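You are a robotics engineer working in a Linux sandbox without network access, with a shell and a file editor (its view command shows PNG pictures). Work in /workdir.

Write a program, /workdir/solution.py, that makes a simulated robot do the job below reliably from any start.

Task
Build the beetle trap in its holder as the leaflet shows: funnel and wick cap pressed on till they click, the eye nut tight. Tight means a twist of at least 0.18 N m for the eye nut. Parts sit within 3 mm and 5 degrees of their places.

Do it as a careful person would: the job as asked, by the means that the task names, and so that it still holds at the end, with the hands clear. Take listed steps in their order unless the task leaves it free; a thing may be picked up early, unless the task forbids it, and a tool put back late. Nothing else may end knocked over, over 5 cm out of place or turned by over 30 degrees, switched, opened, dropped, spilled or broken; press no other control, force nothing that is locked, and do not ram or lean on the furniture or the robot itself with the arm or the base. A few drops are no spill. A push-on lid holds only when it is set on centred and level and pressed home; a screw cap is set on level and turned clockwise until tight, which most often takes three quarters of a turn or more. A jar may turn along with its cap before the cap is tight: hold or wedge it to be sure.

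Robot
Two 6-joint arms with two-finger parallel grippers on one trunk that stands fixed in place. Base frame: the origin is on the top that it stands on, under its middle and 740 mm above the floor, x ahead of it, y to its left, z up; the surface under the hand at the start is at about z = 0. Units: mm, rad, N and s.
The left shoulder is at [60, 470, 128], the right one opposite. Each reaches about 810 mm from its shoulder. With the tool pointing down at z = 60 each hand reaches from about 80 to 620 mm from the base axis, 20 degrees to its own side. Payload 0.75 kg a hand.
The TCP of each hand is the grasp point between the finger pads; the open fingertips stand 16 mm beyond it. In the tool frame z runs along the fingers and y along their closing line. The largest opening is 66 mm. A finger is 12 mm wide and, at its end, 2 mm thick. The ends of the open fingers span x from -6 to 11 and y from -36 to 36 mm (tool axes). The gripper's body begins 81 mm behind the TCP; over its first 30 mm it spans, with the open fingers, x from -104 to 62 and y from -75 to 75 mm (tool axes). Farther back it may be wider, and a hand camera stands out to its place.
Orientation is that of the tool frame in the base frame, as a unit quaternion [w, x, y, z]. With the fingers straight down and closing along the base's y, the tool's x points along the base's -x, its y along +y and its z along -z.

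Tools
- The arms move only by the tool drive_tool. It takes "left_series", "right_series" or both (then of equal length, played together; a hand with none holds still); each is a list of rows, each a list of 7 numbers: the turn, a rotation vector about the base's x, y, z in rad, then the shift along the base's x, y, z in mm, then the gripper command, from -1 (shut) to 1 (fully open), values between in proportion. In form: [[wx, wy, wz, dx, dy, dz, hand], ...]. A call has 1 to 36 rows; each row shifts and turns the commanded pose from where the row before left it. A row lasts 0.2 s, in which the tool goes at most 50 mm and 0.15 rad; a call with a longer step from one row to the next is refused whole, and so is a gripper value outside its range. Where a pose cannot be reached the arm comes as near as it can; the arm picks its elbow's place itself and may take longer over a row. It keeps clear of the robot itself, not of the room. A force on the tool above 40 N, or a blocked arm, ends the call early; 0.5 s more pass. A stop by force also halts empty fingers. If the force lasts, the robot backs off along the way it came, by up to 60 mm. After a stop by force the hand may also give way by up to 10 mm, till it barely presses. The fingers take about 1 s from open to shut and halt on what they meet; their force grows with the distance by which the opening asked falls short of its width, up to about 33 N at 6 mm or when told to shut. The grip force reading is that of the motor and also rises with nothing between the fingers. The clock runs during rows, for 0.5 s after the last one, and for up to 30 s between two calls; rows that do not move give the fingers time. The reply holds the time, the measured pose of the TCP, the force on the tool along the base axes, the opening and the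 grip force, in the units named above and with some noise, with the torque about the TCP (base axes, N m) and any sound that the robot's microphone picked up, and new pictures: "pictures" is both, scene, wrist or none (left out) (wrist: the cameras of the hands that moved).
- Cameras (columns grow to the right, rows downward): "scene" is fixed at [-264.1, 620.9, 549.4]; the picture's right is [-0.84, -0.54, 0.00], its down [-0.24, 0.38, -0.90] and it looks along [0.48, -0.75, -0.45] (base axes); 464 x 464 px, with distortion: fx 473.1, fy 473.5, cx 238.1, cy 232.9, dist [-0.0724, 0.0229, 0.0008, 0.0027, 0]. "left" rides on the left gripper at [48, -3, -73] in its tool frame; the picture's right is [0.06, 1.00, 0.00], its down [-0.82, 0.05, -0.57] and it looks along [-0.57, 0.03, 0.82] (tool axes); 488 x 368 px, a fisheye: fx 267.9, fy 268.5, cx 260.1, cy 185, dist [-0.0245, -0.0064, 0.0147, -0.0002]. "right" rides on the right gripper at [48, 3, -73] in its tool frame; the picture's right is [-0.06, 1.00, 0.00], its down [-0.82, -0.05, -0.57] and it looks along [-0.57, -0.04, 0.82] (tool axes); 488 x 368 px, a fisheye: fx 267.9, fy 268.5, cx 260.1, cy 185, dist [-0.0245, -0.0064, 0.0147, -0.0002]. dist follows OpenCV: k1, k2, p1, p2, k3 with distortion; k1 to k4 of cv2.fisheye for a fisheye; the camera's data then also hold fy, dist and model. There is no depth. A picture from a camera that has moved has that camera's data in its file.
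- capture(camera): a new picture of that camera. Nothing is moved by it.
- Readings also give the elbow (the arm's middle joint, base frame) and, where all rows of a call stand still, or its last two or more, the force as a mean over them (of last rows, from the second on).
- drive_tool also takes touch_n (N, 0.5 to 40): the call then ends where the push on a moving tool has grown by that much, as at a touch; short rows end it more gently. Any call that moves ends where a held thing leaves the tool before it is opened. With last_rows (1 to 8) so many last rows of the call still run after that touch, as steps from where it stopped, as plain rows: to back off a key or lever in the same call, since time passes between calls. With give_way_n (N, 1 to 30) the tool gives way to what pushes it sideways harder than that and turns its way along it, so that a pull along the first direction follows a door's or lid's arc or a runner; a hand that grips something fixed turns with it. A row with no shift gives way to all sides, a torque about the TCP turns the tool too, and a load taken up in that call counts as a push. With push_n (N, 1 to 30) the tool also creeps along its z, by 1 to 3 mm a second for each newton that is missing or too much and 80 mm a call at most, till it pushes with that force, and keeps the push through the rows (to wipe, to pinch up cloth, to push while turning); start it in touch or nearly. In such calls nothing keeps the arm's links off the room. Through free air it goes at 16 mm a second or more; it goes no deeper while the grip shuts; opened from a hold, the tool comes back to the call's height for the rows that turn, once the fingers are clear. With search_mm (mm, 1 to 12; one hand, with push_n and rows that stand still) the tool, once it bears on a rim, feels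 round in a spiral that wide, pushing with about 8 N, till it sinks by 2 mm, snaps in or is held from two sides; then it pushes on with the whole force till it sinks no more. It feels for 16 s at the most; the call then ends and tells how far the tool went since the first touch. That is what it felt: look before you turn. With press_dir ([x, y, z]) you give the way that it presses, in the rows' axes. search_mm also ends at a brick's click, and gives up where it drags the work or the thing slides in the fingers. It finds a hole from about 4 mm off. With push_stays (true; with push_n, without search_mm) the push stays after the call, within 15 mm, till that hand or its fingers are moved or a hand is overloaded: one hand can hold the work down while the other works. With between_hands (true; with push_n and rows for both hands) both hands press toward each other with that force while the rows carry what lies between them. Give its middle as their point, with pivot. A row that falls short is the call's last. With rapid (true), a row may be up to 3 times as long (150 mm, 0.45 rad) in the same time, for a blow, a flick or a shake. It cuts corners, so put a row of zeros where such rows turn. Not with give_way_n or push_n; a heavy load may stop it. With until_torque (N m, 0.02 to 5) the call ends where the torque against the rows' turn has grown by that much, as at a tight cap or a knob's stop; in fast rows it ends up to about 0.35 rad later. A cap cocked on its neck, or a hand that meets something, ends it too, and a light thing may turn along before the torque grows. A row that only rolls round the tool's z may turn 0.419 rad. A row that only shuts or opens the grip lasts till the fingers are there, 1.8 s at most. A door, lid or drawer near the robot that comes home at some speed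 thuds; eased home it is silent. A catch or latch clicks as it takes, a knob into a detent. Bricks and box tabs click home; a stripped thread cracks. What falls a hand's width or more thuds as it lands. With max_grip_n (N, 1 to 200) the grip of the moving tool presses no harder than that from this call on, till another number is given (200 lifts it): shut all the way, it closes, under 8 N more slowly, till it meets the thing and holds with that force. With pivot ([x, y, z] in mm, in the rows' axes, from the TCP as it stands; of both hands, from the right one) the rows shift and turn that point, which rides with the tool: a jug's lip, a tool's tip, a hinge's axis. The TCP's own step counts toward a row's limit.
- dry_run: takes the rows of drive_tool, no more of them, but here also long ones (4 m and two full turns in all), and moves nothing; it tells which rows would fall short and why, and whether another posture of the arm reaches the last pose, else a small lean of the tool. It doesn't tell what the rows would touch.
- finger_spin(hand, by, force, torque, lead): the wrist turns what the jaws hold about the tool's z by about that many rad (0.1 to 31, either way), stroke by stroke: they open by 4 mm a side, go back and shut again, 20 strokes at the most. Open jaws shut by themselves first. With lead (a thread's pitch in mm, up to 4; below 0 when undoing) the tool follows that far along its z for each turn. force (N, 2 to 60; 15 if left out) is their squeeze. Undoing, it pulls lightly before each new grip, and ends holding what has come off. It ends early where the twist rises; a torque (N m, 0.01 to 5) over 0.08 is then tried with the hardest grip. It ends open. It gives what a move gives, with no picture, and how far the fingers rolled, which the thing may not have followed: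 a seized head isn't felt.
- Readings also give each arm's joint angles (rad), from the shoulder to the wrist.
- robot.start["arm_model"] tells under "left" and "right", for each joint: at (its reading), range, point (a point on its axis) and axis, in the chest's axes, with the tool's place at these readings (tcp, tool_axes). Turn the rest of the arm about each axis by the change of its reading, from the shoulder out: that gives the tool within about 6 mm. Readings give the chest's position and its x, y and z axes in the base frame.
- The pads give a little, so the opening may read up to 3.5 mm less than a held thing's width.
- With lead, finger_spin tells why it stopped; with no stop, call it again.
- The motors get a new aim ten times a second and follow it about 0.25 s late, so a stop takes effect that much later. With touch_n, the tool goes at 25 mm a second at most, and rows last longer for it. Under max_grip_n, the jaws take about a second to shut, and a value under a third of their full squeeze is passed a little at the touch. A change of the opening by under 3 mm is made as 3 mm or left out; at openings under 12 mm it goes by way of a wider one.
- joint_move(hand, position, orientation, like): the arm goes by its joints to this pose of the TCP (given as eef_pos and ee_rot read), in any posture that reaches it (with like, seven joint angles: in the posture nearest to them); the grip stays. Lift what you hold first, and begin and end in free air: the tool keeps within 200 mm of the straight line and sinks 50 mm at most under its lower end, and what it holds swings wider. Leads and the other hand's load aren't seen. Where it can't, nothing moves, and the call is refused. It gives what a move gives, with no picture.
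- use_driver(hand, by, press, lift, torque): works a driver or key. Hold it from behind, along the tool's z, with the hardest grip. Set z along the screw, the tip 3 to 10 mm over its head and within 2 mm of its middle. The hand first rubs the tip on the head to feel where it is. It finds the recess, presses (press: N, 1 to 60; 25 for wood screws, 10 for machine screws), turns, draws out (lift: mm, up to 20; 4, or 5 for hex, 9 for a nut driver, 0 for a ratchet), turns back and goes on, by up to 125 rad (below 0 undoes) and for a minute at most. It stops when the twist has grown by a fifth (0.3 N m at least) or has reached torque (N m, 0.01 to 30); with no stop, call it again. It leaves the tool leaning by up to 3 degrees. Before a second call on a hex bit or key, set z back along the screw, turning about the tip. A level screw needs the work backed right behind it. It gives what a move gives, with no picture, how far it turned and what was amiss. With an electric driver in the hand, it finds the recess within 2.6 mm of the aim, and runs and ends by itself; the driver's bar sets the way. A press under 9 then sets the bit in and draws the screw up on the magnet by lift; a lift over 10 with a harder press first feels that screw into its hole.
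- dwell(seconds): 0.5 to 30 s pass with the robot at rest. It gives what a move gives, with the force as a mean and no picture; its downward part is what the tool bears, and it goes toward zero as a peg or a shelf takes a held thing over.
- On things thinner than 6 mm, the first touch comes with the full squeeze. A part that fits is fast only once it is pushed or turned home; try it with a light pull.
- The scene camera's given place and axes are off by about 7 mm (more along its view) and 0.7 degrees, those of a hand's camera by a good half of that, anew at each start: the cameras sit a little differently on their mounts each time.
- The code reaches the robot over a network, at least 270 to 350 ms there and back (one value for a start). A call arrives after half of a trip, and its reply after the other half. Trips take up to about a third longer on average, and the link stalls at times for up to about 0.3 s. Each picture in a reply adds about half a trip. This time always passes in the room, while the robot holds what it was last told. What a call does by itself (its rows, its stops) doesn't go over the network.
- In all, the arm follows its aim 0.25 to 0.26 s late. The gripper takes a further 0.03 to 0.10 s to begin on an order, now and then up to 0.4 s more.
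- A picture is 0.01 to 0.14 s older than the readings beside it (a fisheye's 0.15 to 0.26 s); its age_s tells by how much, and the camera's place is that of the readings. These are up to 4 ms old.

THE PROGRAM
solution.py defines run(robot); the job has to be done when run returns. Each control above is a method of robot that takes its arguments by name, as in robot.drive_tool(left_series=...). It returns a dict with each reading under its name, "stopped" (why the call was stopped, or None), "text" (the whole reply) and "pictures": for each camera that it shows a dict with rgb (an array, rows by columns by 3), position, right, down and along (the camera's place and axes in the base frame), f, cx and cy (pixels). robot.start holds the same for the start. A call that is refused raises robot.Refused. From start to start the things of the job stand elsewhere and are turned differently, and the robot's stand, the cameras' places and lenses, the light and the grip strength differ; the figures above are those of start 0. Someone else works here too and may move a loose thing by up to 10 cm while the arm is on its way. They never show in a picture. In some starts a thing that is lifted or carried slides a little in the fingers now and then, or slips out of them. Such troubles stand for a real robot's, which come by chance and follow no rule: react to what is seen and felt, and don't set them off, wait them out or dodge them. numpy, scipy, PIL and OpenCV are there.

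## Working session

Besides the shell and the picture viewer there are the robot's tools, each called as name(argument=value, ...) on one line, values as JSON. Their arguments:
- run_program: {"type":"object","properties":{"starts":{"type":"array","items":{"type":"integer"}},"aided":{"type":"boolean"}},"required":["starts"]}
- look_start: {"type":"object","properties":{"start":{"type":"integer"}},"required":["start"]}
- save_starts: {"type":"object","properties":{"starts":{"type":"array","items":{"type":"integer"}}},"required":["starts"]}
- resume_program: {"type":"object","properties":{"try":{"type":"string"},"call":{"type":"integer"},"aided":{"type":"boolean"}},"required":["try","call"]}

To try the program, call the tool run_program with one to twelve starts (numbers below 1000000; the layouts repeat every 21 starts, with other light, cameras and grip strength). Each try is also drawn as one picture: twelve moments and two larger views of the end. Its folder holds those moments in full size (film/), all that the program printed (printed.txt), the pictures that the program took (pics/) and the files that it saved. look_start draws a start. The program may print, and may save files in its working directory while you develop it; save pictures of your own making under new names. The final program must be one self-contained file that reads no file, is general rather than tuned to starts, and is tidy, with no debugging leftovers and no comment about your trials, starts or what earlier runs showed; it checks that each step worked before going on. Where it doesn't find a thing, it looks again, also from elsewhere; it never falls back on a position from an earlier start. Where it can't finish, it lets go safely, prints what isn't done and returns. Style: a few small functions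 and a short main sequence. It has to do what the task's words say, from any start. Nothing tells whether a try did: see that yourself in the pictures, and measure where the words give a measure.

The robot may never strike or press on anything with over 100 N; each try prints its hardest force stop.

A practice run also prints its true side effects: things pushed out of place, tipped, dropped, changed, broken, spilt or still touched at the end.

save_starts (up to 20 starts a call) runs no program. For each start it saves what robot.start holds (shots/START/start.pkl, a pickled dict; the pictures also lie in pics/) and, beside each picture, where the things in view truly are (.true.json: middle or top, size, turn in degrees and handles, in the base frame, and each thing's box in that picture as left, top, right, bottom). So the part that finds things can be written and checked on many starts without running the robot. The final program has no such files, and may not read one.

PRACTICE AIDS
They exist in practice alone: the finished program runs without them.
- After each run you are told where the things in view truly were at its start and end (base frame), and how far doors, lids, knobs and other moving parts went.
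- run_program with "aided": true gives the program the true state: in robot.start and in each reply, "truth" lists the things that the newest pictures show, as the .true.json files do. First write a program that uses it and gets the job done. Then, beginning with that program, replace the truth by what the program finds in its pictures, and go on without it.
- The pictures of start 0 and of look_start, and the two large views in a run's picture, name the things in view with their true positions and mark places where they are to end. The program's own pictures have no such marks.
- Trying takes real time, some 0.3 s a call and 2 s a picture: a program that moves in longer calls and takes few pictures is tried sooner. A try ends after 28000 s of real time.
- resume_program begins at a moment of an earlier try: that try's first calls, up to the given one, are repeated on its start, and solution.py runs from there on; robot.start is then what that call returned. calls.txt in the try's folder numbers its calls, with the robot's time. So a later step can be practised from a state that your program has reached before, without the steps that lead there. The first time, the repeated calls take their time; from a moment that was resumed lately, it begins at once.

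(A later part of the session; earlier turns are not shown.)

View /workdir/m.png

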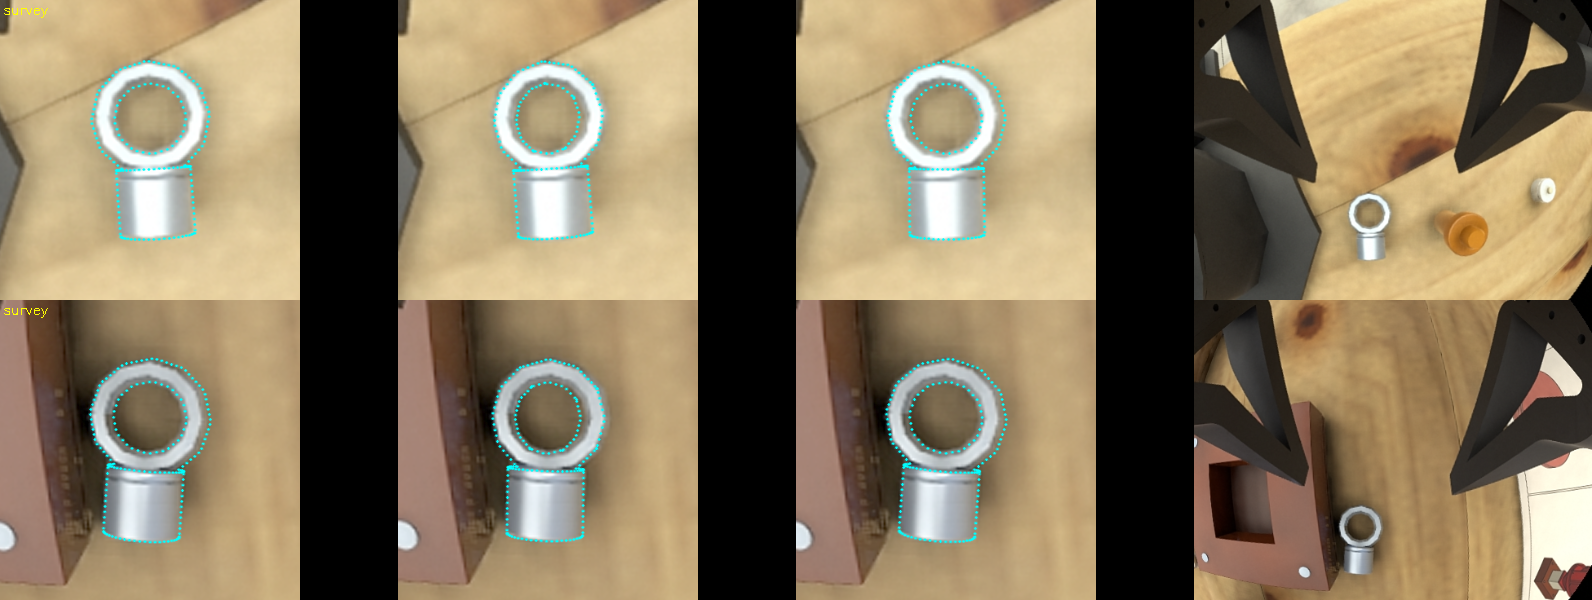

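```bash
cd /workdir; wc -l src/*; cat src/75_handling*
```

```text
   19 src/00_head.py
   90 src/10_geometry.py
  122 src/20_shapes.py
   43 src/25_parts.py
   39 src/30_kinematics.py
  240 src/40_arm.py
  110 src/45_calibration.py
  172 src/50_fitting.py
   95 src/55_search.py
  210 src/60_planning.py
  102 src/65_kit.py
  166 src/70_finding.py
  286 src/75_handling.py
  223 src/80_joining.py
   67 src/82_nut.py
  104 src/90_main.py
 2088 total


# ---------------------------------------------------------------- planning a part's way to its seat
# A way is the list of a part's poses from free air to where it is left.

APPROACH = 70.
Move = collections.namedtuple("Move", "arm grip way")


def down_to(pose):
    return [shift(z=50) @ pose, pose]


def slant(tool):
    return np.arccos(np.clip(-tool[2, 2], -1, 1)) / DEG


@functools.cache
def hand_tree(width):
    return cKDTree(hand_points(width)[0])


def hands_meet(giver, taker):
    """Whether two hands are in each other's way as one takes a part over from the other."""
    tree = hand_tree(opening(giver))
    poses = [shift(z=a) @ inv(giver.pose) @ taker.pose @ shift(z=-b) for a, b in ((0, 0), (0, 35), (35, 0))]
    return any(tree.query(carry(pose, tree.data), distance_upper_bound=12)[0].min() < 12 for pose in poses)


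class Planner:
    """Chooses arms and grips that move a part with the most room to spare."""

    def __init__(self, arms, part):
        self.arms, self.part, self.rooms = arms, part, {}
        self.spaces = {arm: Space(arm, [part], alone=True) for arm in arms}
        self.held = [(arm, Grip(inv(arm.hold), arm.held_width, 0.)) for arm in arms if arm.load is part]

    def room(self, arm, grip, way):
        """Room for a hand that holds the part along the way, and comes or goes at its end."""
        key = arm, id(grip), np.array(way).tobytes()
        if key not in self.rooms:
            held = [(pose @ grip.pose, grip.width) for pose in way]
            free = [(held[-1][0] @ shift(z=-back), opening(grip)) for back in (0, APPROACH / 2, APPROACH)]
            self.rooms[key] = self.spaces[arm].room(held + free) if slant(held[-1][0]) < 110 else -1.
        return self.rooms[key]

    def moves(self, start, ways):
        """Feasible moves with their costs and merits, the cheapest first; start or ways may be None."""
        held, options = self.held if start is self.part.pose else [], []
        hands = held or itertools.product(self.arms, self.part.grips)
        for (arm, grip), way in itertools.product(hands, ways or [None]):
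            legs = ([] if way is None else [way]) + ([] if start is None or held else [down_to(start)])
            cost = grip.cost + sum(slant(leg[-1] @ grip.pose) for leg in legs) / 40 + (arm.side == "left")
            options.append((cost, legs, Move(arm, grip, way)))
        for cost, legs, move in sorted(options, key=lambda option: option[0]):
            if all(self.room(move.arm, move.grip, leg) > 1.5 for leg in legs):
                yield cost, min([7.] + [self.room(move.arm, move.grip, leg) for leg in legs]) - cost, move

    def best(self, start, ways):
        best = -np.inf, None
        for cost, merit, move in self.moves(start, ways):
            if 7 - cost <= best[0]:
                break
            best = max(best, (merit, move), key=lambda b: b[0])
        return best[1]

    def is_free(self, pose):
        points, holder = carry(pose, self.part.shape.cloud), named(self.arms[0].things, "holder")
        return (self.spaces[self.arms[0]].tree.query(points)[0].min() > 35
                and np.linalg.norm(points[:, :2] - holder.pose[:2, 3], axis=1).min() > 110)

    def places(self, ways, later=None):
        """Ways down to free places from which the part can go on along one of the ways (in a later planner's world)."""
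        later, found, stands = later or self, [], self.part.stands or [grounded(self.part.shape, self.part.pose)]
        for _ in range(200):
            stand = stands[RANDOM.integers(len(stands))]
            pose = shift(*RANDOM.uniform([130, -450], [480, 150])) @ about(Z_AXIS, RANDOM.uniform(0, 360)) @ stand
            if len(found) < 12 and self.is_free(pose) and next(later.moves(pose, ways), None):
                found.append(down_to(pose))
        return found

    def over_table(self, ways, later=None):
        """The first of the moves that lead to one of the ways by setting the part down in between."""
        for _ in range(2):
            ways, later = self.places(ways, later), None
            move = ways and self.best(self.part.pose, ways)
            if move or not ways:
                return move

    def meeting(self, giver, taker):
        """A pose in the air where one hand can take the part from the other, or None."""
        if hands_meet(giver.grip, taker.grip):
            return None
        a, b = giver.grip.pose[:3, 2], taker.grip.pose[:3, 2] + .01 * giver.grip.pose[:3, 0]
        own, across = inv(frame(a - b, a + b, self.part.shape.middle)), taker.arm.shoulder - giver.arm.shoulder
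        poses = [frame(unit(across) + RANDOM.normal(size=3) * .3, [.3, 0, -1] + RANDOM.normal(size=3) * .4,
                       RANDOM.uniform([200, -100, 170], [420, 150, 330])) @ own for _ in range(150)]
        eases = [min(ease(joints_for(move.arm.shoulder, pose @ move.grip.pose)) for move in (giver, taker))
                 for pose in poses]
        for k in np.argsort(eases)[::-1][:25]:
            load = carry(poses[k], self.part.shape.cloud)
            if eases[k] > 25 and self.spaces[giver.arm].around(load) > 19 and all(
                    self.room(move.arm, move.grip, [poses[k]]) > 14 for move in (giver, taker)):
                return poses[k]

    def chain(self, giver, takers, handovers):
        """Moves from the giver to one of the takers with so many handovers in the air, or None."""
        spares = [Move(giver.arm.other, grip, None) for grip in self.part.spare_grips if takers]
        for taker in takers if handovers == 1 else spares:
            pose = self.meeting(giver, taker)
            rest = pose is not None and ([taker] if handovers == 1 else self.chain(taker, takers, handovers - 1))
            if rest:
                return [giver._replace(way=[pose]), *rest]

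    def relay(self, ways):
        """Moves from hand to hand, the last along one of the ways; or None."""
        givers, takers = ([move for *_, move in sorted(self.moves(*ends), key=lambda m: -m[1])]
                          for ends in ((self.part.pose, None), (None, ways)))
        for handovers, tries in ((1, [takers[:8], takers[8:]]), (2, [takers[:8]]), (3, [takers[:8]])):
            for some, giver in itertools.product(tries, givers if handovers == 1 else givers[:10]):
                moves = self.chain(giver, [t for t in some if (t.arm is giver.arm) == (handovers == 2)], handovers)
                if moves:
                    return moves


# ---------------------------------------------------------------- taking things and setting them down

def holds(arm, width):
    return max(width - 5, .6) < arm.width < width + 2.5


def spinning(part):
    """Neither the table nor the fingers keep a round part from turning about its axis."""
    return Slack([part], part.pose, 0, (0, 0, {NUT: 10, STRAINER: 8, ROOF: 3}.get(part.shape, 0)))


def in_hand(arm):
    """How the load may have slid between the pads."""
    return [Slack([arm.load], arm.pose, (3, .5, 3), (.5, 6, .5)), spinning(arm.load)]


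def recheck(arm, part):
    """Look if the part is still where it was thought to be, and correct its pose."""
    if part is arm.other.load:
        slacks = [loose([part], 2, 2, 1, 1), Slack([part], arm.other.pose, 0, (8, 3, 2) if part.shape is ROOF else 0)]
    elif part.slot is not None:
        fins = [thing for thing in known(arm.things) if thing.slot is not None]
        slacks = [Slack([part], part.pose, (1, .3, .1), (1, .2, .3)),
                  loose([*fins, named(arm.things, "rack")], 3, 1, .3, 1.5)]
    else:
        slacks = [loose([part], 4, .7, .7, 6), spinning(part)]
    result = fit(slacks, [arm.look()], known(arm.things), 8, view_slack=(.2, .05))
    if result.support[part] < (min(part.sure, .45) if part.last_pose is None and part.slot is None else .3):
        raise Trouble("the handover failed") if arm.other.load else Lost(part, "is not where it was")
    adopt(result)
    if part is arm.other.load:
        arm.other.carry(part, inv(arm.other.pose) @ part.pose)


def watch_hold(arm):
    """Correct the hold by what the own camera shows of it."""
    result = fit(in_hand(arm), [arm.look()], known(arm.things) + arm.body(), 6, view_slack=(.4, .1))
    if result.support[arm.load] > .33:
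        arm.carry(arm.load, inv(arm.pose) @ result.poses[arm.load])


def give_up_grip(arm, part, grip):
    """Draw back after a miss; grips like this one become less welcome, most of all if the arm was held up."""
    empty, penalty = arm.width < .6, 2 if arm.fingers == -1 else 5
    arm.set_fingers(opening(grip))
    arm.move(part.pose @ grip.pose @ shift(z=-APPROACH))
    part.grips = [g._replace(cost=g.cost + penalty * (apart(g.pose, grip.pose)[1] < 25)) for g in part.grips]
    if empty and not arm.other.load:
        raise Lost(part, "was not between the fingers")
    raise Trouble(f"the hand missed the {part.name}")


def grasp(arm, part, grip):
    arm.fingers = 1.
    travel(arm, arm.joints_at(part.pose @ grip.pose @ shift(z=-APPROACH)))
    planned, planned_tool = part.pose, part.pose @ grip.pose
    recheck(arm, part)
    if part.round and abs(inv(grip.pose)[1, 3]) < 1:
        grip = grip._replace(pose=turn([0, 0, -gap(shift(), inv(planned) @ part.pose)[5]]) @ grip.pose)
    if max(apart(planned_tool, part.pose @ grip.pose)) > 14:
        raise Trouble(f"the {part.name} has shifted")
    arm.set_fingers(opening(grip))
    if all(arm.move(part.pose @ grip.pose @ shift(z=-back)) for back in (25, 8, 0)):
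        DBG("take", gap(part.pose @ grip.pose, arm.pose))
        arm.set_fingers(0., max_grip_n=part.squeeze)
    DBG("grip", part.name, arm.width, grip.width, arm.reply[arm.side + "_gripper_force"])
    if not holds(arm, grip.width):
        give_up_grip(arm, part, grip)
    slip = gap(shift(), inv(arm.pose) @ part.pose @ grip.pose) * [1, 0, 1, 0, 1, 0]
    arm.carry(part, nudge(shift(), slip) @ inv(grip.pose))
    arm.held_width, part.slot = grip.width, None


def take(arm, part, grip):
    park(arm.other)
    if arm.load is not part:
        grasp(arm, part, grip)
        arm.glide(shift(z=50) @ arm.pose)


def take_over(arm, grip, pose):
    giver, part = arm.other, arm.other.load
    travel(giver, giver.joints_at(pose @ inv(giver.hold)))
    try:
        grasp(arm, part, grip)
        let_go(giver)
    finally:
        giver.move(giver.pose @ shift(z=-35))


def let_go(arm):
    """Open the fingers a little and draw them back."""
    arm.set_fingers(arm.width + 12)
    arm.carry(None)
    arm.move(arm.pose @ shift(z=-30))


def set_down(arm, pose):
    part = arm.load
    travel(arm, arm.joints_at(shift(z=50) @ pose @ inv(arm.hold)))
    watch_hold(arm)
    tool = pose @ inv(arm.hold)
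    for height in (15, 5):
        arm.move(shift(z=height) @ tool)
    arm.glide(shift(z=-1.5) @ tool, 3.)
    DBG("set down", gap(tool, arm.pose))
    let_go(arm)
    part.pose = pose


def shift_over_table(part, move):
    if not move:
        raise Trouble(f"no hand can bring the {part.name} to its place")
    DBG("over table", part.name, move.arm.side, move.way[-1][:3, 3])
    take(move.arm, part, move.grip)
    set_down(move.arm, move.way[-1])


def fetch(arms, part, ways):
    """Get the part into a hand that can bring it along one of the ways; returns that move."""
    for _ in range(4):
        planner = Planner(arms, part)
        move = planner.best(part.pose, ways)
        aside = not move and part.stands and planner.over_table(ways)
        moves = [move] if move else not aside and part.spare_grips and planner.relay(ways)
        if moves:
            DBG("moves", part.name, *[(m.arm.side, round(slant(m.way[-1] @ m.grip.pose))) for m in moves])
            take(moves[0].arm, part, moves[0].grip)
            for giver, taker in itertools.pairwise(moves):
                take_over(taker.arm, taker.grip, giver.way[-1])
            return moves[-1]
        shift_over_table(part, aside)
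    raise Trouble(f"the {part.name} does not get nearer to its place")


def withdraw(arm):
    """Draw an empty hand straight back from what is near it, and then up, as far as there is room."""
    for step in range(0 if arm.load else 7):
        space = Space(arm)
        now = space.rooms(arm.joints, arm.width)
        tight = min(now[:2]) < 10
        pose = arm.pose @ shift(z=-25) if tight and step < 3 else shift(z=35) @ arm.pose
        q, least = arm.joints_at(pose), np.minimum(10, now - 1)
        if (tight or pose[2, 3] < 260) and ease(q) > 0 and all(space.rooms(q, arm.width) > least):
            arm.move(pose)


def put_down(arms, part):
    """Set the part down on a free place, if its grip allows that."""
    move = Planner(arms, part).over_table(None)
    if move:
        shift_over_table(part, move)


def empty_hand(arms, arm):
    """Set down what the hand still holds: on a free place, or else as low as it gets."""
    with contextlib.suppress(Trouble):
        put_down(arms, arm.load)
    if arm.load:
        arm.move(shift(z=-carry(arm.load.pose, arm.load.shape.cloud)[:, 2].min()) @ arm.pose, touch_n=8)
        let_go(arm)
```

```bash
cd /workdir; cat src/90_main*; cat src/80_joining*
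```

```text
# ---------------------------------------------------------------- the job

def set_up(robot):
    things = [*fixtures(), *make_parts(), Thing("holder", HOLDER, "brown"), Thing("rack", RACK, "brown"),
              Thing("leaflet", LEAFLET, "pale")]
    arms = left, right = Arm(robot, "left", things), Arm(robot, "right", things)
    left.other, right.other = right, left
    return arms, things


def leaflet_steps(things):
    holder, jar, strainer, funnel, roof, nut, vial, cap = (
        named(things, name) for name in "holder jar strainer funnel roof nut vial cap".split())
    spins = [about(Z_AXIS, angle) for angle in range(0, 360, 30)]
    return [Joint(jar, holder, [shift(z=8) @ Q for Q in QUARTERS], 28),
            Joint(strainer, jar, [shift(z=3) @ Q for Q in QUARTERS], 65),
            Joint(funnel, jar, [shift(z=66.5) @ Q for Q in QUARTERS], 8.5, clicks=True),
            *[FinJoint(named(things, f"fin {k}"), funnel, [Q @ shift(39, 0, 42.5)], 10, (-10, 0, 60))
              for k, Q in enumerate(QUARTERS, 1)],
            RoofJoint(roof, funnel, [shift(z=160.5) @ about(Z_AXIS, -90)], 31.5),
            NutJoint(nut, roof, [shift(z=27.5) @ spin for spin in spins], 10),
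            Joint(vial, roof, [shift(30, -30, -28.5) @ spin for spin in spins], 41),
            Joint(cap, vial, [shift(z=50.5) @ spin for spin in spins], 10, clicks=True)]


@contextlib.contextmanager
def imagined(steps):
    """The parts as they will be after these steps."""
    poses = {step.part: step.part.pose for step in steps}
    for step in steps:
        step.part.pose = step.base.pose @ step.seats[0]
    yield
    for part, pose in poses.items():
        part.pose = pose


def make_room(arms, steps):
    """Move parts aside that lie where the trap is to stand, or that it would keep the hands from."""
    site = steps[0].base.pose[:2, 3]
    for k, step in enumerate(steps):
        part = step.part
        if k and part.stands and part.pose is not None and np.linalg.norm(part.middle[:2] - site) < 260:
            with imagined(steps[:k]):
                later, ways = Planner(arms, part), step.ways
            on_site = np.linalg.norm(part.middle[:2] - site) < 70
            if on_site or not (later.best(part.pose, ways) or later.over_table(ways)):
                shift_over_table(part, Planner(arms, part).over_table(ways, later))


def recover(arms, steps, new_grip):
    """After a trouble: get the hands clear, set down what needs a new grip, and find what was lost."""
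    for arm in arms:
        withdraw(arm)
        if new_grip and arm.load and arm.load.stands:
            put_down(arms, arm.load)
    for step in steps:
        if step.part.lost:
            step.locate(arms)


def persist(arms, steps, action, tries=8):
    for attempt in range(1, tries + 1):
        try:
            if attempt > 1 or any(step.part.lost for step in steps):
                recover(arms, steps, attempt % 2)
            return action()
        except Trouble as trouble:
            DBG("TROUBLE", trouble)
            print(f"{trouble}{'; trying again' * (attempt < tries)}")
    raise Trouble("giving up")


def build(arms, things, steps):
    views = first_survey(arms)
    calibrate(arms, views)
    find_all(views, things)
    KEEP(views, arms)
    persist(arms, steps, lambda: find_site(arms, things))
    CHECKPOINT(arms, "found")
    with contextlib.suppress(Trouble):
        persist(arms, steps, lambda: make_room(arms, steps), 3)
    for step in steps:
        persist(arms, steps, functools.partial(step.make, arms))
        CHECKPOINT(arms, step.part.name.replace(" ", ""))


def run(robot):
    arms, things = set_up(robot)
    steps = leaflet_steps(things)
    try:
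        build(arms, things, steps)
    except Exception as error:
        DBG(traceback.format_exc())
        print(f"Stopped: {error}")
    for arm in arms:
        with contextlib.suppress(Trouble):
            if arm.load:
                empty_hand(arms, arm)
            withdraw(arm)
            park(arm)
    missing = [step.part.name for step in steps if not step.done]
    print("Not fitted: " + ", ".join(missing) if missing else "The trap is built.")


# ---------------------------------------------------------------- joining parts

class Joint:
    """A part and its seats on the base. Offsets are poses of the part in its seat's axes.

    entry: the height at which the two first meet; mouth: where that is on the base; clicks: it has a catch.
    """
    MISSES = [(0, 0, 0), (0, 0, 0), (1, 1, 2), (-1, -1, -2), (1, -1, -3), (-1, 1, 3)]

    def __init__(self, part, base, seats, entry, mouth=None, clicks=False):
        self.part, self.base, self.seats, self.entry, self.clicks = part, base, seats, entry, clicks
        self.arm, self.seat, self.mouth, self.done = None, seats[0], mouth or (0, 0, entry), False

    @property
    def way(self):
        return [shift(z=self.entry + 13), shift(z=self.entry / 2), shift()]

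    @property
    def ways(self):
        return [[self.base.pose @ seat @ offset for offset in self.way] for seat in self.seats]

    @property
    def offset(self):
        return inv(self.base.pose @ self.seat) @ self.part.pose

    @property
    def trap(self):
        return [thing for thing in self.arm.things if thing.joined]

    def hunches(self, things):
        """Where a lost part is most likely to be, but for on the table."""
        last = self.part.last_pose
        if last is None:
            return []
        seat = self.base.pose @ self.seat
        return [seat, last] if np.linalg.norm((last - seat)[:2, 3]) < 25 else [last]

    def built(self):
        return {thing: inv(self.base.pose) @ thing.pose for thing in self.trap if thing is not self.part}

    def rebuild(self, built):
        """Let all that is joined follow the base to its corrected pose."""
        for thing, pose in built.items():
            thing.pose = self.base.pose @ pose

    def tool_at(self, offset):
        return self.base.pose @ self.seat @ offset @ inv(self.arm.hold)

    def sits(self, within=2.5):
        """Whether the part is neither too high, aside nor askew; the seat itself keeps it from being too low."""
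        x, y, z = carry(self.offset, self.part.shape.middle) - self.part.shape.middle
        askew = apart(shift(), self.offset)[1] if self.part.shape is FIN else tilt_of(self.offset)
        return max(np.hypot(x, y) - .5, z) < within and askew < 4

    def base_slacks(self, *riders):
        """The fins hide the funnel's post, so they stand in for it."""
        fins = [thing for thing in self.trap if thing.shape is FIN and self.base.shape is FUNNEL]
        return [loose([self.base, *fins, *riders], 1.5, 1, .25 if self.base.shape is HOLDER else .6, 1),
                *[Slack([fin], fin.pose, (1, .3, .3), (.3, .5, .5)) for fin in fins]]

    def swept(self):
        """The part and the arm that holds it, at the places that they are yet to pass."""
        tools = [self.tool_at(offset) for offset in self.way]
        tools += [tools[-1] @ shift(z=-back) for back in (30, 65)]
        return [*[Thing("part", self.part.shape, pose=tool @ self.arm.hold) for tool in tools[:-2]],
                *[link for tool in tools for link in self.arm.body(self.arm.joints_at(tool))]]

    def measure(self, slacks, own, count):
        """Fit part and base to the own hand's picture and to some from the other hand."""
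        arm, others, built = self.arm, known(self.arm.things) + self.arm.body(), self.built()
        target, avoid = carry(self.base.pose @ self.seat, self.mouth), self.swept() if arm.load else ()
        result = fit(slacks, [own, *observe(arm.other, target, slacks, others, count, [own], avoid)], others, 7)
        if min(result.support[self.part], result.support[self.base]) < .25:
            return False
        adopt(result)
        self.rebuild(built)
        DBG("measured", self.part.name, gap(shift(), self.offset))
        return True

    def sight(self, count):
        """Measure how the held part lies to the base; tells if both were seen."""
        arm, part, own = self.arm, self.part, self.arm.look()
        seen = self.measure([*in_hand(arm), *self.base_slacks(), Slack([part, own], arm.pose, 2, .5)], own, count)
        arm.carry(part, inv(arm.pose) @ part.pose)
        return seen

    def check(self):
        """Measure if the part that was let go sits as it should."""
        for count in (1, 3):
            slacks = [loose([self.part], 1.5, 1.5, 1, 1.5), spinning(self.part), *self.base_slacks(self.part)]
            if self.measure(slacks, self.arm.look(), count) and self.sits():
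                return True
        return False

    def follow(self, offsets, lag=4.5):
        """Go through these offsets, as long as nothing holds the part up by more than the lag."""
        for offset in offsets:
            free = self.arm.move(self.tool_at(offset), 3.) and np.hypot(*(self.offset - offset)[:2, 3]) < 8
            DBG("follow", offset[:3, 3], gap(offset, self.offset))
            if not free or offset[2, 3] < min(self.offset[2, 3] - lag, self.entry):
                self.arm.relax()
                return False
        return True

    def lower(self, x, y, yaw):
        miss = shift(x, y) @ about(Z_AXIS, yaw)
        heights = [self.entry + 9, self.entry + 6, self.entry + 3, max(self.entry - 7, 2)]
        return (self.follow([shift(z=height) @ miss for height in heights])
                and self.follow([shift(z=height) for height in np.arange(self.entry - 17, 2, -10)], 8.))

    def press(self):
        """Press the part home, if need be till it clicks; tells if it got there."""
        arm, down = self.arm, -self.base.pose[:3, 2]
        for force in (10, 21, 28, 34) if self.clicks else (4,):
            free = arm.push(self.tool_at(shift()), force * down, self.part.pose[:3, 3])
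            height = self.offset[2, 3]
            DBG("press", force, gap(shift(), self.offset), arm.reply[arm.side + "_wrist_force"])
            if arm.clicked or not free or height > 5:
                break
        arm.relax()
        DBG("relaxed", gap(shift(), self.offset), arm.reply[arm.side + "_wrist_force"])
        return arm.clicked if self.clicks else height < max(2.5, self.entry / 15)

    def back_off(self):
        """Draw the part straight up from where it is, till it is clear of the base."""
        tool = self.arm.pose
        for height in np.arange(10, self.way[0][2, 3] - self.offset[2, 3] + 5, 10):
            self.arm.move(shift(z=height) @ tool, 4.)

    def bring(self, arms):
        move = fetch(arms, self.part, self.ways)
        self.arm, self.seat = move.arm, inv(self.base.pose) @ move.way[-1]
        travel(self.arm, self.arm.joints_at(self.tool_at(shift(z=10) @ self.way[0])))

    def insert(self):
        self.arm.clicked = False
        for miss in self.MISSES:
            self.arm.move(self.tool_at(self.way[0]), 6.)
            if not self.sight(2):
                raise Trouble(f"the {self.part.name} does not show as it should in the hand")
            if self.lower(*miss) and self.press() or self.sight(1) and self.sits(4) and self.press():
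                return
            self.back_off()
        raise Trouble(f"the {self.part.name} does not go in")

    def place(self, arms):
        self.bring(arms)
        self.insert()
        let_go(self.arm)
        self.arm.move(self.arm.pose @ shift(z=-35))
        if not (self.check() or self.clicks):
            raise Trouble(f"the {self.part.name} does not sit as it should")
        self.part.joined = True

    def finish(self, arms):
        """The seats are all alike, so the part counts as sitting in the first."""
        self.part.pose = self.base.pose @ self.seats[0]

    def locate(self, arms):
        if self.part.pose is None:
            find_again(arms, self.part, self.hunches(arms[0].things))

    def make(self, arms):
        self.locate(arms)
        if not self.part.joined:
            self.place(arms)
        self.finish(arms)
        self.done = True


class FinJoint(Joint):
    """A fin goes into the post's groove with its lower corner first, and then down into the rim's fork."""

    @staticmethod
    def tipped(x, y, z):
        return shift(x - 33, y, z) @ about(Y_AXIS, 2.5) @ shift(33)

    @property
    def way(self):
        return [self.tipped(15, 0, 40), shift(1, 0, 25), shift()]

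    def hunches(self, things):
        slots = [named(things, "rack").pose @ shift(0, y, 8) for y in SLOTS]
        fins = [thing for thing in known(things) if thing.shape is FIN]
        return super().hunches(things) + [slot for slot in slots if all(apart(slot, f.pose)[0] > 20 for f in fins)]

    def lower(self, x, y, yaw):
        if not self.follow([self.tipped(out, y, 38) for out in (11.5, 9.5, 7.5)]):
            return False
        zigzag = [(5, 0, 37), (4, 1.2, 35), (3, -1.2, 33), (2, 1.8, 31), (1.5, -1.8, 29), (1.5, 0, 27)]
        self.arm.play([self.arm.joints_at(self.tool_at(self.tipped(*step))) for step in np.repeat(zigzag, 2, 0)])
        swung = shift(-33) @ about(Z_AXIS, yaw) @ shift(33)
        return self.follow([shift(.5, 0, 18) @ swung, shift(z=13) @ swung, shift(z=9.5) @ swung, shift(z=1) @ swung])


class RoofJoint(Joint):
    """The roof's square hole takes the stud first; the stud then shows in it, and tells where the post is."""

    def find_stud(self):
        view, roof = self.arm.look(), self.part
        seen = refine([loose([roof], 1, 1, 1, 1)], [view], self.arm.body(), (4, 3, 2, 2), (.01, .01)).poses[roof]
        tip = carry(seen @ inv(roof.pose) @ self.base.pose, (0, 0, 198))
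        away = unit((tip - view.pose[:3, 3]) * [1, 1, 0])
        rim = np.array([carry(about(Z_AXIS, angle), away) for angle in range(-105, 106, 15)])
        steps = np.mgrid[-4:4.1:.2, -4:4.1:.2, 0:1].reshape(3, -1).T
        inner, outer = (sample(view.likeness("red"), view.pixels(tip + steps[:, None] + rim * radius)).mean(1)
                        for radius in (2.5, 3.5))
        DBG("stud", steps[(outer - inner).argmax()], (outer - inner).max(), gap(shift(), self.offset))
        if (outer - inner).max() > .6:
            for thing in self.trap:
                thing.pose = shift(*steps[(outer - inner).argmax()]) @ thing.pose

    def lower(self, x, y, yaw):
        if not self.follow([shift(x, y, height) for height in (40.5, 37.5, 34.5, 24.5)]):
            return False
        for twist in (0, 0, 2, -2, 4, -4):
            self.follow([shift(z=height) @ about(Z_AXIS, twist) for height in (20.5, 16.5)])
            self.find_stud()
            if self.follow([shift(z=height) @ about(Z_AXIS, twist) for height in (16, 5)]):
                return True
        return False
```

```bash
cd /workdir; cat src/82_nut*; cat src/70_finding*; cat runs/064_start213/printed.txt | head -40; echo; cat runs/064_start215/printed.txt | head; cat runs/064_start217/printed.txt | head -30; cat runs/064_start220/printed.txt | head -30
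```

```text
class NutJoint(Joint):
    """The nut is set on the stud from the side, and then turned from above by its eye, half a turn at a time."""
    THREAD, TORQUE, EYE = 3.5, .33, 6.2

    def stand(self, height=0.):
        """A posture with a finger on either side of the eye, leaning no more than the reach demands."""
        point = carry(self.base.pose @ self.seat, (0, 0, 38.5 + height))
        out = unit((point - self.arm.shoulder) * [1, 1, 0])
        for lean in np.arange(0, .6, .01):
            tools = [frame(way * self.part.pose[:3, 0], lean * out - Z_AXIS, point) for way in (1, -1)]
            q = min((self.arm.joints_at(tool) for tool in tools), key=lambda q: abs(q[5] + 1.3))
            if ease(q) > 3:
                return q
        raise Trouble("the nut is out of reach from above")

    def find_eye(self):
        """Measure from the own hand how the nut is turned, and how far it has come down."""
        view, built = self.arm.look(), self.built()
        height = np.clip(self.offset[2, 3], -self.THREAD, 0)
        self.part.pose = self.base.pose @ self.seat @ frame(self.offset[:3, 0], Z_AXIS, (0, 0, height))
        slacks = [loose([self.part], .2, .7, .3, 26), loose([self.base, self.part], 1.5, 1, .5, 1)]
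        result = fit(slacks, [view], known(self.arm.things), 5, .45)
        if min(result.support.values()) < .25:
            raise Trouble("the nut does not show on the stud")
        adopt(result)
        self.rebuild(built)
        DBG("eye", gap(shift(), self.offset))

    def twist(self, angle, stride):
        """Roll the hand clockwise; tells if the twist ended that."""
        arm, start = self.arm, self.arm.joints[5]
        rolls = np.arange(stride / 2, min(angle, HIGHEST[5] - .05 - start), stride)
        arm.play([arm.goal + np.eye(6)[5] * roll for roll in rolls], until_torque=self.TORQUE)
        turned = arm.joints[5] - start
        DBG("twist", turned / DEG, gap(arm.tool_at(self.stand()), arm.pose)[:3], arm.reply[arm.side + "_torque"][2], arm.reply[arm.side + "_wrist_force"], arm.width)
        self.part.pose = self.part.pose @ turn([0, 0, -turned]) @ shift(z=-turned / 2 / np.pi)
        return "torque" in arm.stop

    def stroke(self):
        """Grip the eye, turn it, let go and roll back; tells if it is tight, which takes two stops by the twist."""
        arm = self.arm
        arm.goal = (arm.goal + arm.joints) / 2
        arm.play(swing(arm.goal, self.stand()), moving=False)
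        arm.set_fingers(0., max_grip_n=200)
        DBG("grip", arm.width, gap(arm.tool_at(self.stand()), arm.pose), arm.reply[arm.side + "_torque"][2], arm.reply[arm.side + "_wrist_force"])
        tight = holds(arm, self.EYE) and self.twist(np.pi, .09) and self.twist(.6, .03)
        arm.set_fingers(OPEN)
        arm.play(swing(arm.goal, np.r_[arm.goal[:5], self.stand()[5]]))
        self.find_eye()
        return tight

    def finish(self, arms):
        self.arm = arm = min(arms, key=lambda a: np.linalg.norm(a.shoulder - self.part.middle))
        park(arm.other)
        arm.fingers = 1.
        travel(arm, self.stand(45))
        for height in (30, 15, 4):
            arm.move(arm.tool_at(self.stand(height)))
        self.find_eye()
        arm.move(arm.tool_at(self.stand()))
        tight = any(self.stroke() for _ in range(20))
        for height in (10, 25, 45):
            arm.move(arm.tool_at(self.stand(height)))
        if not (tight and self.check() and self.offset[2, 3] < -1.5):
            raise Trouble("the nut is not tight")


# ---------------------------------------------------------------- finding things

SURVEY = {
    "left": [(-25, -25, 110, -35, 95, -35), (-25, -15, 105, -35, 65, -120), (-45, 10, 75, -35, 80, -150),
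             (-35, 10, 70, -40, 120, -100), (-55, 20, 50, -25, 115, -60), (-105, -20, 110, 40, 105, -75),
             (-105, -40, 120, 35, 75, 145), (-70, 10, 70, 35, 85, 80), (-65, 25, 40, 20, 110, 110),
             (-55, 20, 55, 35, 115, 140), (30, -45, 120, -30, 85, 85)],
    "right": [(85, -40, 115, -40, 95, -110), (85, -20, 105, -30, 105, -90), (70, 10, 75, -30, 75, -125),
              (55, 15, 55, -30, 120, -115), (25, -20, 110, -40, 85, -75), (-10, 0, 75, -20, 110, -120),
              (-30, -30, 115, 40, 95, 65), (-30, 10, 65, 20, 105, 145), (-40, -45, 125, 15, 60, 145),
              (30, 25, 45, 35, 110, 130), (55, 25, 45, 35, 100, 85), (80, -30, 115, -35, 100, 95),
              (65, -40, 115, 35, 85, 50), (60, -15, 100, 30, 105, 35)]}


def first_survey(arms):
    """Pictures of the whole table, from high above all that stands on it."""
    for arm in arms:
        arm.glide(shift(z=max(0., 275 - arm.pose[2, 3])) @ arm.pose)
    views = []
    arms[1].play(swing(arms[1].goal, PARKED))
    for arm in arms:
        for posture in SURVEY[arm.side]:
            arm.play(swing(arm.goal, np.array(posture) * DEG), rest=2)
            views.append(arm.look())
    return views


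def survey(arms):
    """Pictures of the whole table, from those places that are clear of what has been built."""
    views = []
    for arm in arms:
        park(arm.other)
        for posture in np.array(SURVEY[arm.side]) * DEG:
            if Space(arm).clearance(posture, OPEN) > 18:
                with contextlib.suppress(NoWay):
                    views.append(look_from(arm, posture))
    return views


def around(point, reach):
    return np.clip([point[:2] - reach, point[:2] + reach], *TABLE)


def turn_roof(roof, views):
    """Only its holes tell how the roof is turned."""
    views = facing(views, roof.middle)
    ways = [Thing("holes", ROOF_HOLES, GLOSSY, roof.pose @ about(Z_AXIS, angle)) for angle in range(0, 360, 8)]
    fits = [(refine([Slack([way], way.pose, .3, (0, 0, 5))], views, [roof], (3, 2, 2)), way) for way in ways]
    best, way = max(fits, key=lambda pair: pair[0].score)
    roof.pose = best.poses[way]


def find(thing, rests, views, others, area=TABLE, lean=.5):
    """Search the views for the thing; tells if it was found beyond doubt, and only then sets its pose."""
    merit, pose, twin = 0., None, thing.twin
    for _ in range(3):
        if merit < thing.sure + .08:
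            merit, pose = max((merit, pose), search(thing, rests, views, others, area, lean), key=lambda f: f[0])
    DBG("find", thing.name, merit, pose is not None and pose[:3, 3], pose is not None and tilt_of(pose))
    if merit <= thing.sure:
        return False
    if twin and twin.pose is None:
        twin_merit, twin_pose = search(twin, twin.rests, views, others, around(pose[:3, 3], 25), .5)
        if twin_merit > merit:
            twin.pose = twin_pose
            return find(thing, rests, views, [*others, twin], area, lean)
    thing.pose = pose
    if thing.shape is ROOF:
        turn_roof(thing, views)
    return True


def find_part(part, rests, views, things):
    """Search near the part's last place, then the whole table, and then in and on the holder."""
    others, holder = known(things, part), named(things, "holder")
    areas = [TABLE] if part.last_pose is None else [around(part.last_pose[:3, 3], 170), TABLE]
    if any(find(part, rests, views, others, area) for area in areas) or holder.pose is None:
        return
    others.remove(holder)
    for floor, reach in ((8, 24), (36, 60)) if part.shape.radius < 40 else ():
        if find(part, [shift(z=floor) @ rest for rest in rests], views, others, around(holder.middle, reach)):
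            return


def find_rack(views, things):
    """The fins that are still in the rack show where it is, and the rack which way they point."""
    rack, fins = named(things, "rack"), [thing for thing in things if thing.slot is not None]
    slots = np.array([fin.slot for fin in fins])
    tops = Thing("fin tops", Shape([box(-33, 33, y - 1.5, y + 1.5, 44, 132) for y in slots - slots.mean()], 4.),
                 "red", sure=.36)
    if not find(tops, [resting(tops.shape, floor=44)], views, [t for t in known(things, rack) if t not in fins]):
        return
    views = facing(views, tops.middle)
    ways = [Thing("rack", RACK, "brown", tops.pose @ Q @ shift(y=-slots.mean())) for Q in QUARTERS[::2]]
    rack.pose = max(ways, key=lambda way: refine([loose([way], .5, .1, .1, .3)], views, [tops], (3, 2)).score).pose
    for fin in fins:
        fin.pose = rack.pose @ shift(0, fin.slot, 8)


def find_all(views, things):
    """Find what is missing, big things first, so that they are not taken for small ones."""
    for name in ("roof", "rack", "funnel", "holder", "leaflet", "jar", "strainer", "cap", "nut", "vial"):
        thing = named(things, name)
        if thing.pose is not None:
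            continue
        if name == "rack":
            find_rack(views, things)
        elif isinstance(thing, Part):
            find_part(thing, thing.rests, views, things)
        elif find(thing, [resting(thing.shape)], views, known(things)) and name == "holder":
            thing.pose = max((thing.pose @ Q for Q in QUARTERS), key=lambda pose: pose[0, 0])


def insist_on(thing):
    """A thing that is still missing is a trouble, and the next look for it is less strict."""
    if thing.pose is None:
        thing.sure *= .88
        raise Trouble(f"the {thing.name} is not to be seen")


def find_site(arms, things):
    """Nothing is moved before all that is big enough to be in the way has been found."""
    big = [thing for thing in things if thing.shape.radius > 50]
    if any(thing.pose is None for thing in big):
        find_all(survey(arms), things)
    for thing in big:
        insist_on(thing)


def shows_at(part, pose, views, things):
    """Whether the views show the part at or near this pose; if so, that becomes its pose."""
    trial = Thing(part.name, part.shape, part.colour, pose)
    result = fit([loose([trial], 3, 1, 1, 3)], facing(views, trial.middle), known(things, part), 3, .5, (.6, .15))
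    if result.support[trial] > part.sure:
        part.pose = result.poses[trial]
    return result.support[trial] > part.sure


def look_around(arm, part):
    """A few pictures of the part's last place, from above and from several sides."""
    park(arm.other)
    point, distance = part.last_pose[:3, 3] * [1, 1, 0], 220 + 2 * part.shape.radius
    places, views = list(viewpoints(arm, point, (distance,), rises=(55,))), []
    for place in places[::len(places) // 4 + 1]:
        with contextlib.suppress(NoWay):
            views.append(look_from(arm, place.joints))
    return views


def find_again(arms, part, hunches):
    """Look for a lost part: where it may well be, then lying any way up, and then leaning on something."""
    views, things = survey(arms), arms[0].things
    for arm in arms if part.lost else ():
        views += look_around(arm, part)
    KEEP(views, arms)
    if part.slot is not None:
        find_rack(views, things)
    if part.pose is None and not any(shows_at(part, pose, views, things) for pose in hunches):
        find_part(part, part.rests + part.falls, views, things)
    if part.lost:
        spot = part.last_pose[:3, 3] * [1, 1, 0]
        leaning = [grounded(part.shape, turn(rotvec)) for rotvec in Rotation.random(50, RANDOM).as_rotvec()]
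        find(part, leaning, facing(views, spot, 16), known(things), around(spot, 170), 10)
    insist_on(part)
the nut does not show on the stud; trying again
The trap is built.

the vial does not go in; trying again
the vial does not go in; trying again
The trap is built.
no hand can bring the nut to its place; trying again
the nut has shifted; trying again
no hand can bring the nut to its place
no hand can bring the nut to its place; trying again
no hand can bring the nut to its place; trying again
no hand can bring the nut to its place; trying again
no hand can bring the nut to its place; trying again
no hand can bring the nut to its place; trying again
no hand can bring the nut to its place; trying again
no hand can bring the nut to its place; trying again
no hand can bring the nut to its place
Stopped: giving up
Not fitted: nut, vial, cap
the nut has shifted; trying again
no hand can bring the nut to its place; trying again
no hand can bring the nut to its place; trying again
no hand can bring the nut to its place; trying again
no hand can bring the nut to its place; trying again
no hand can bring the nut to its place; trying again
no hand can bring the nut to its place; trying again
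no hand can bring the nut to its place
Stopped: giving up
Not fitted: nut, vial, cap
```

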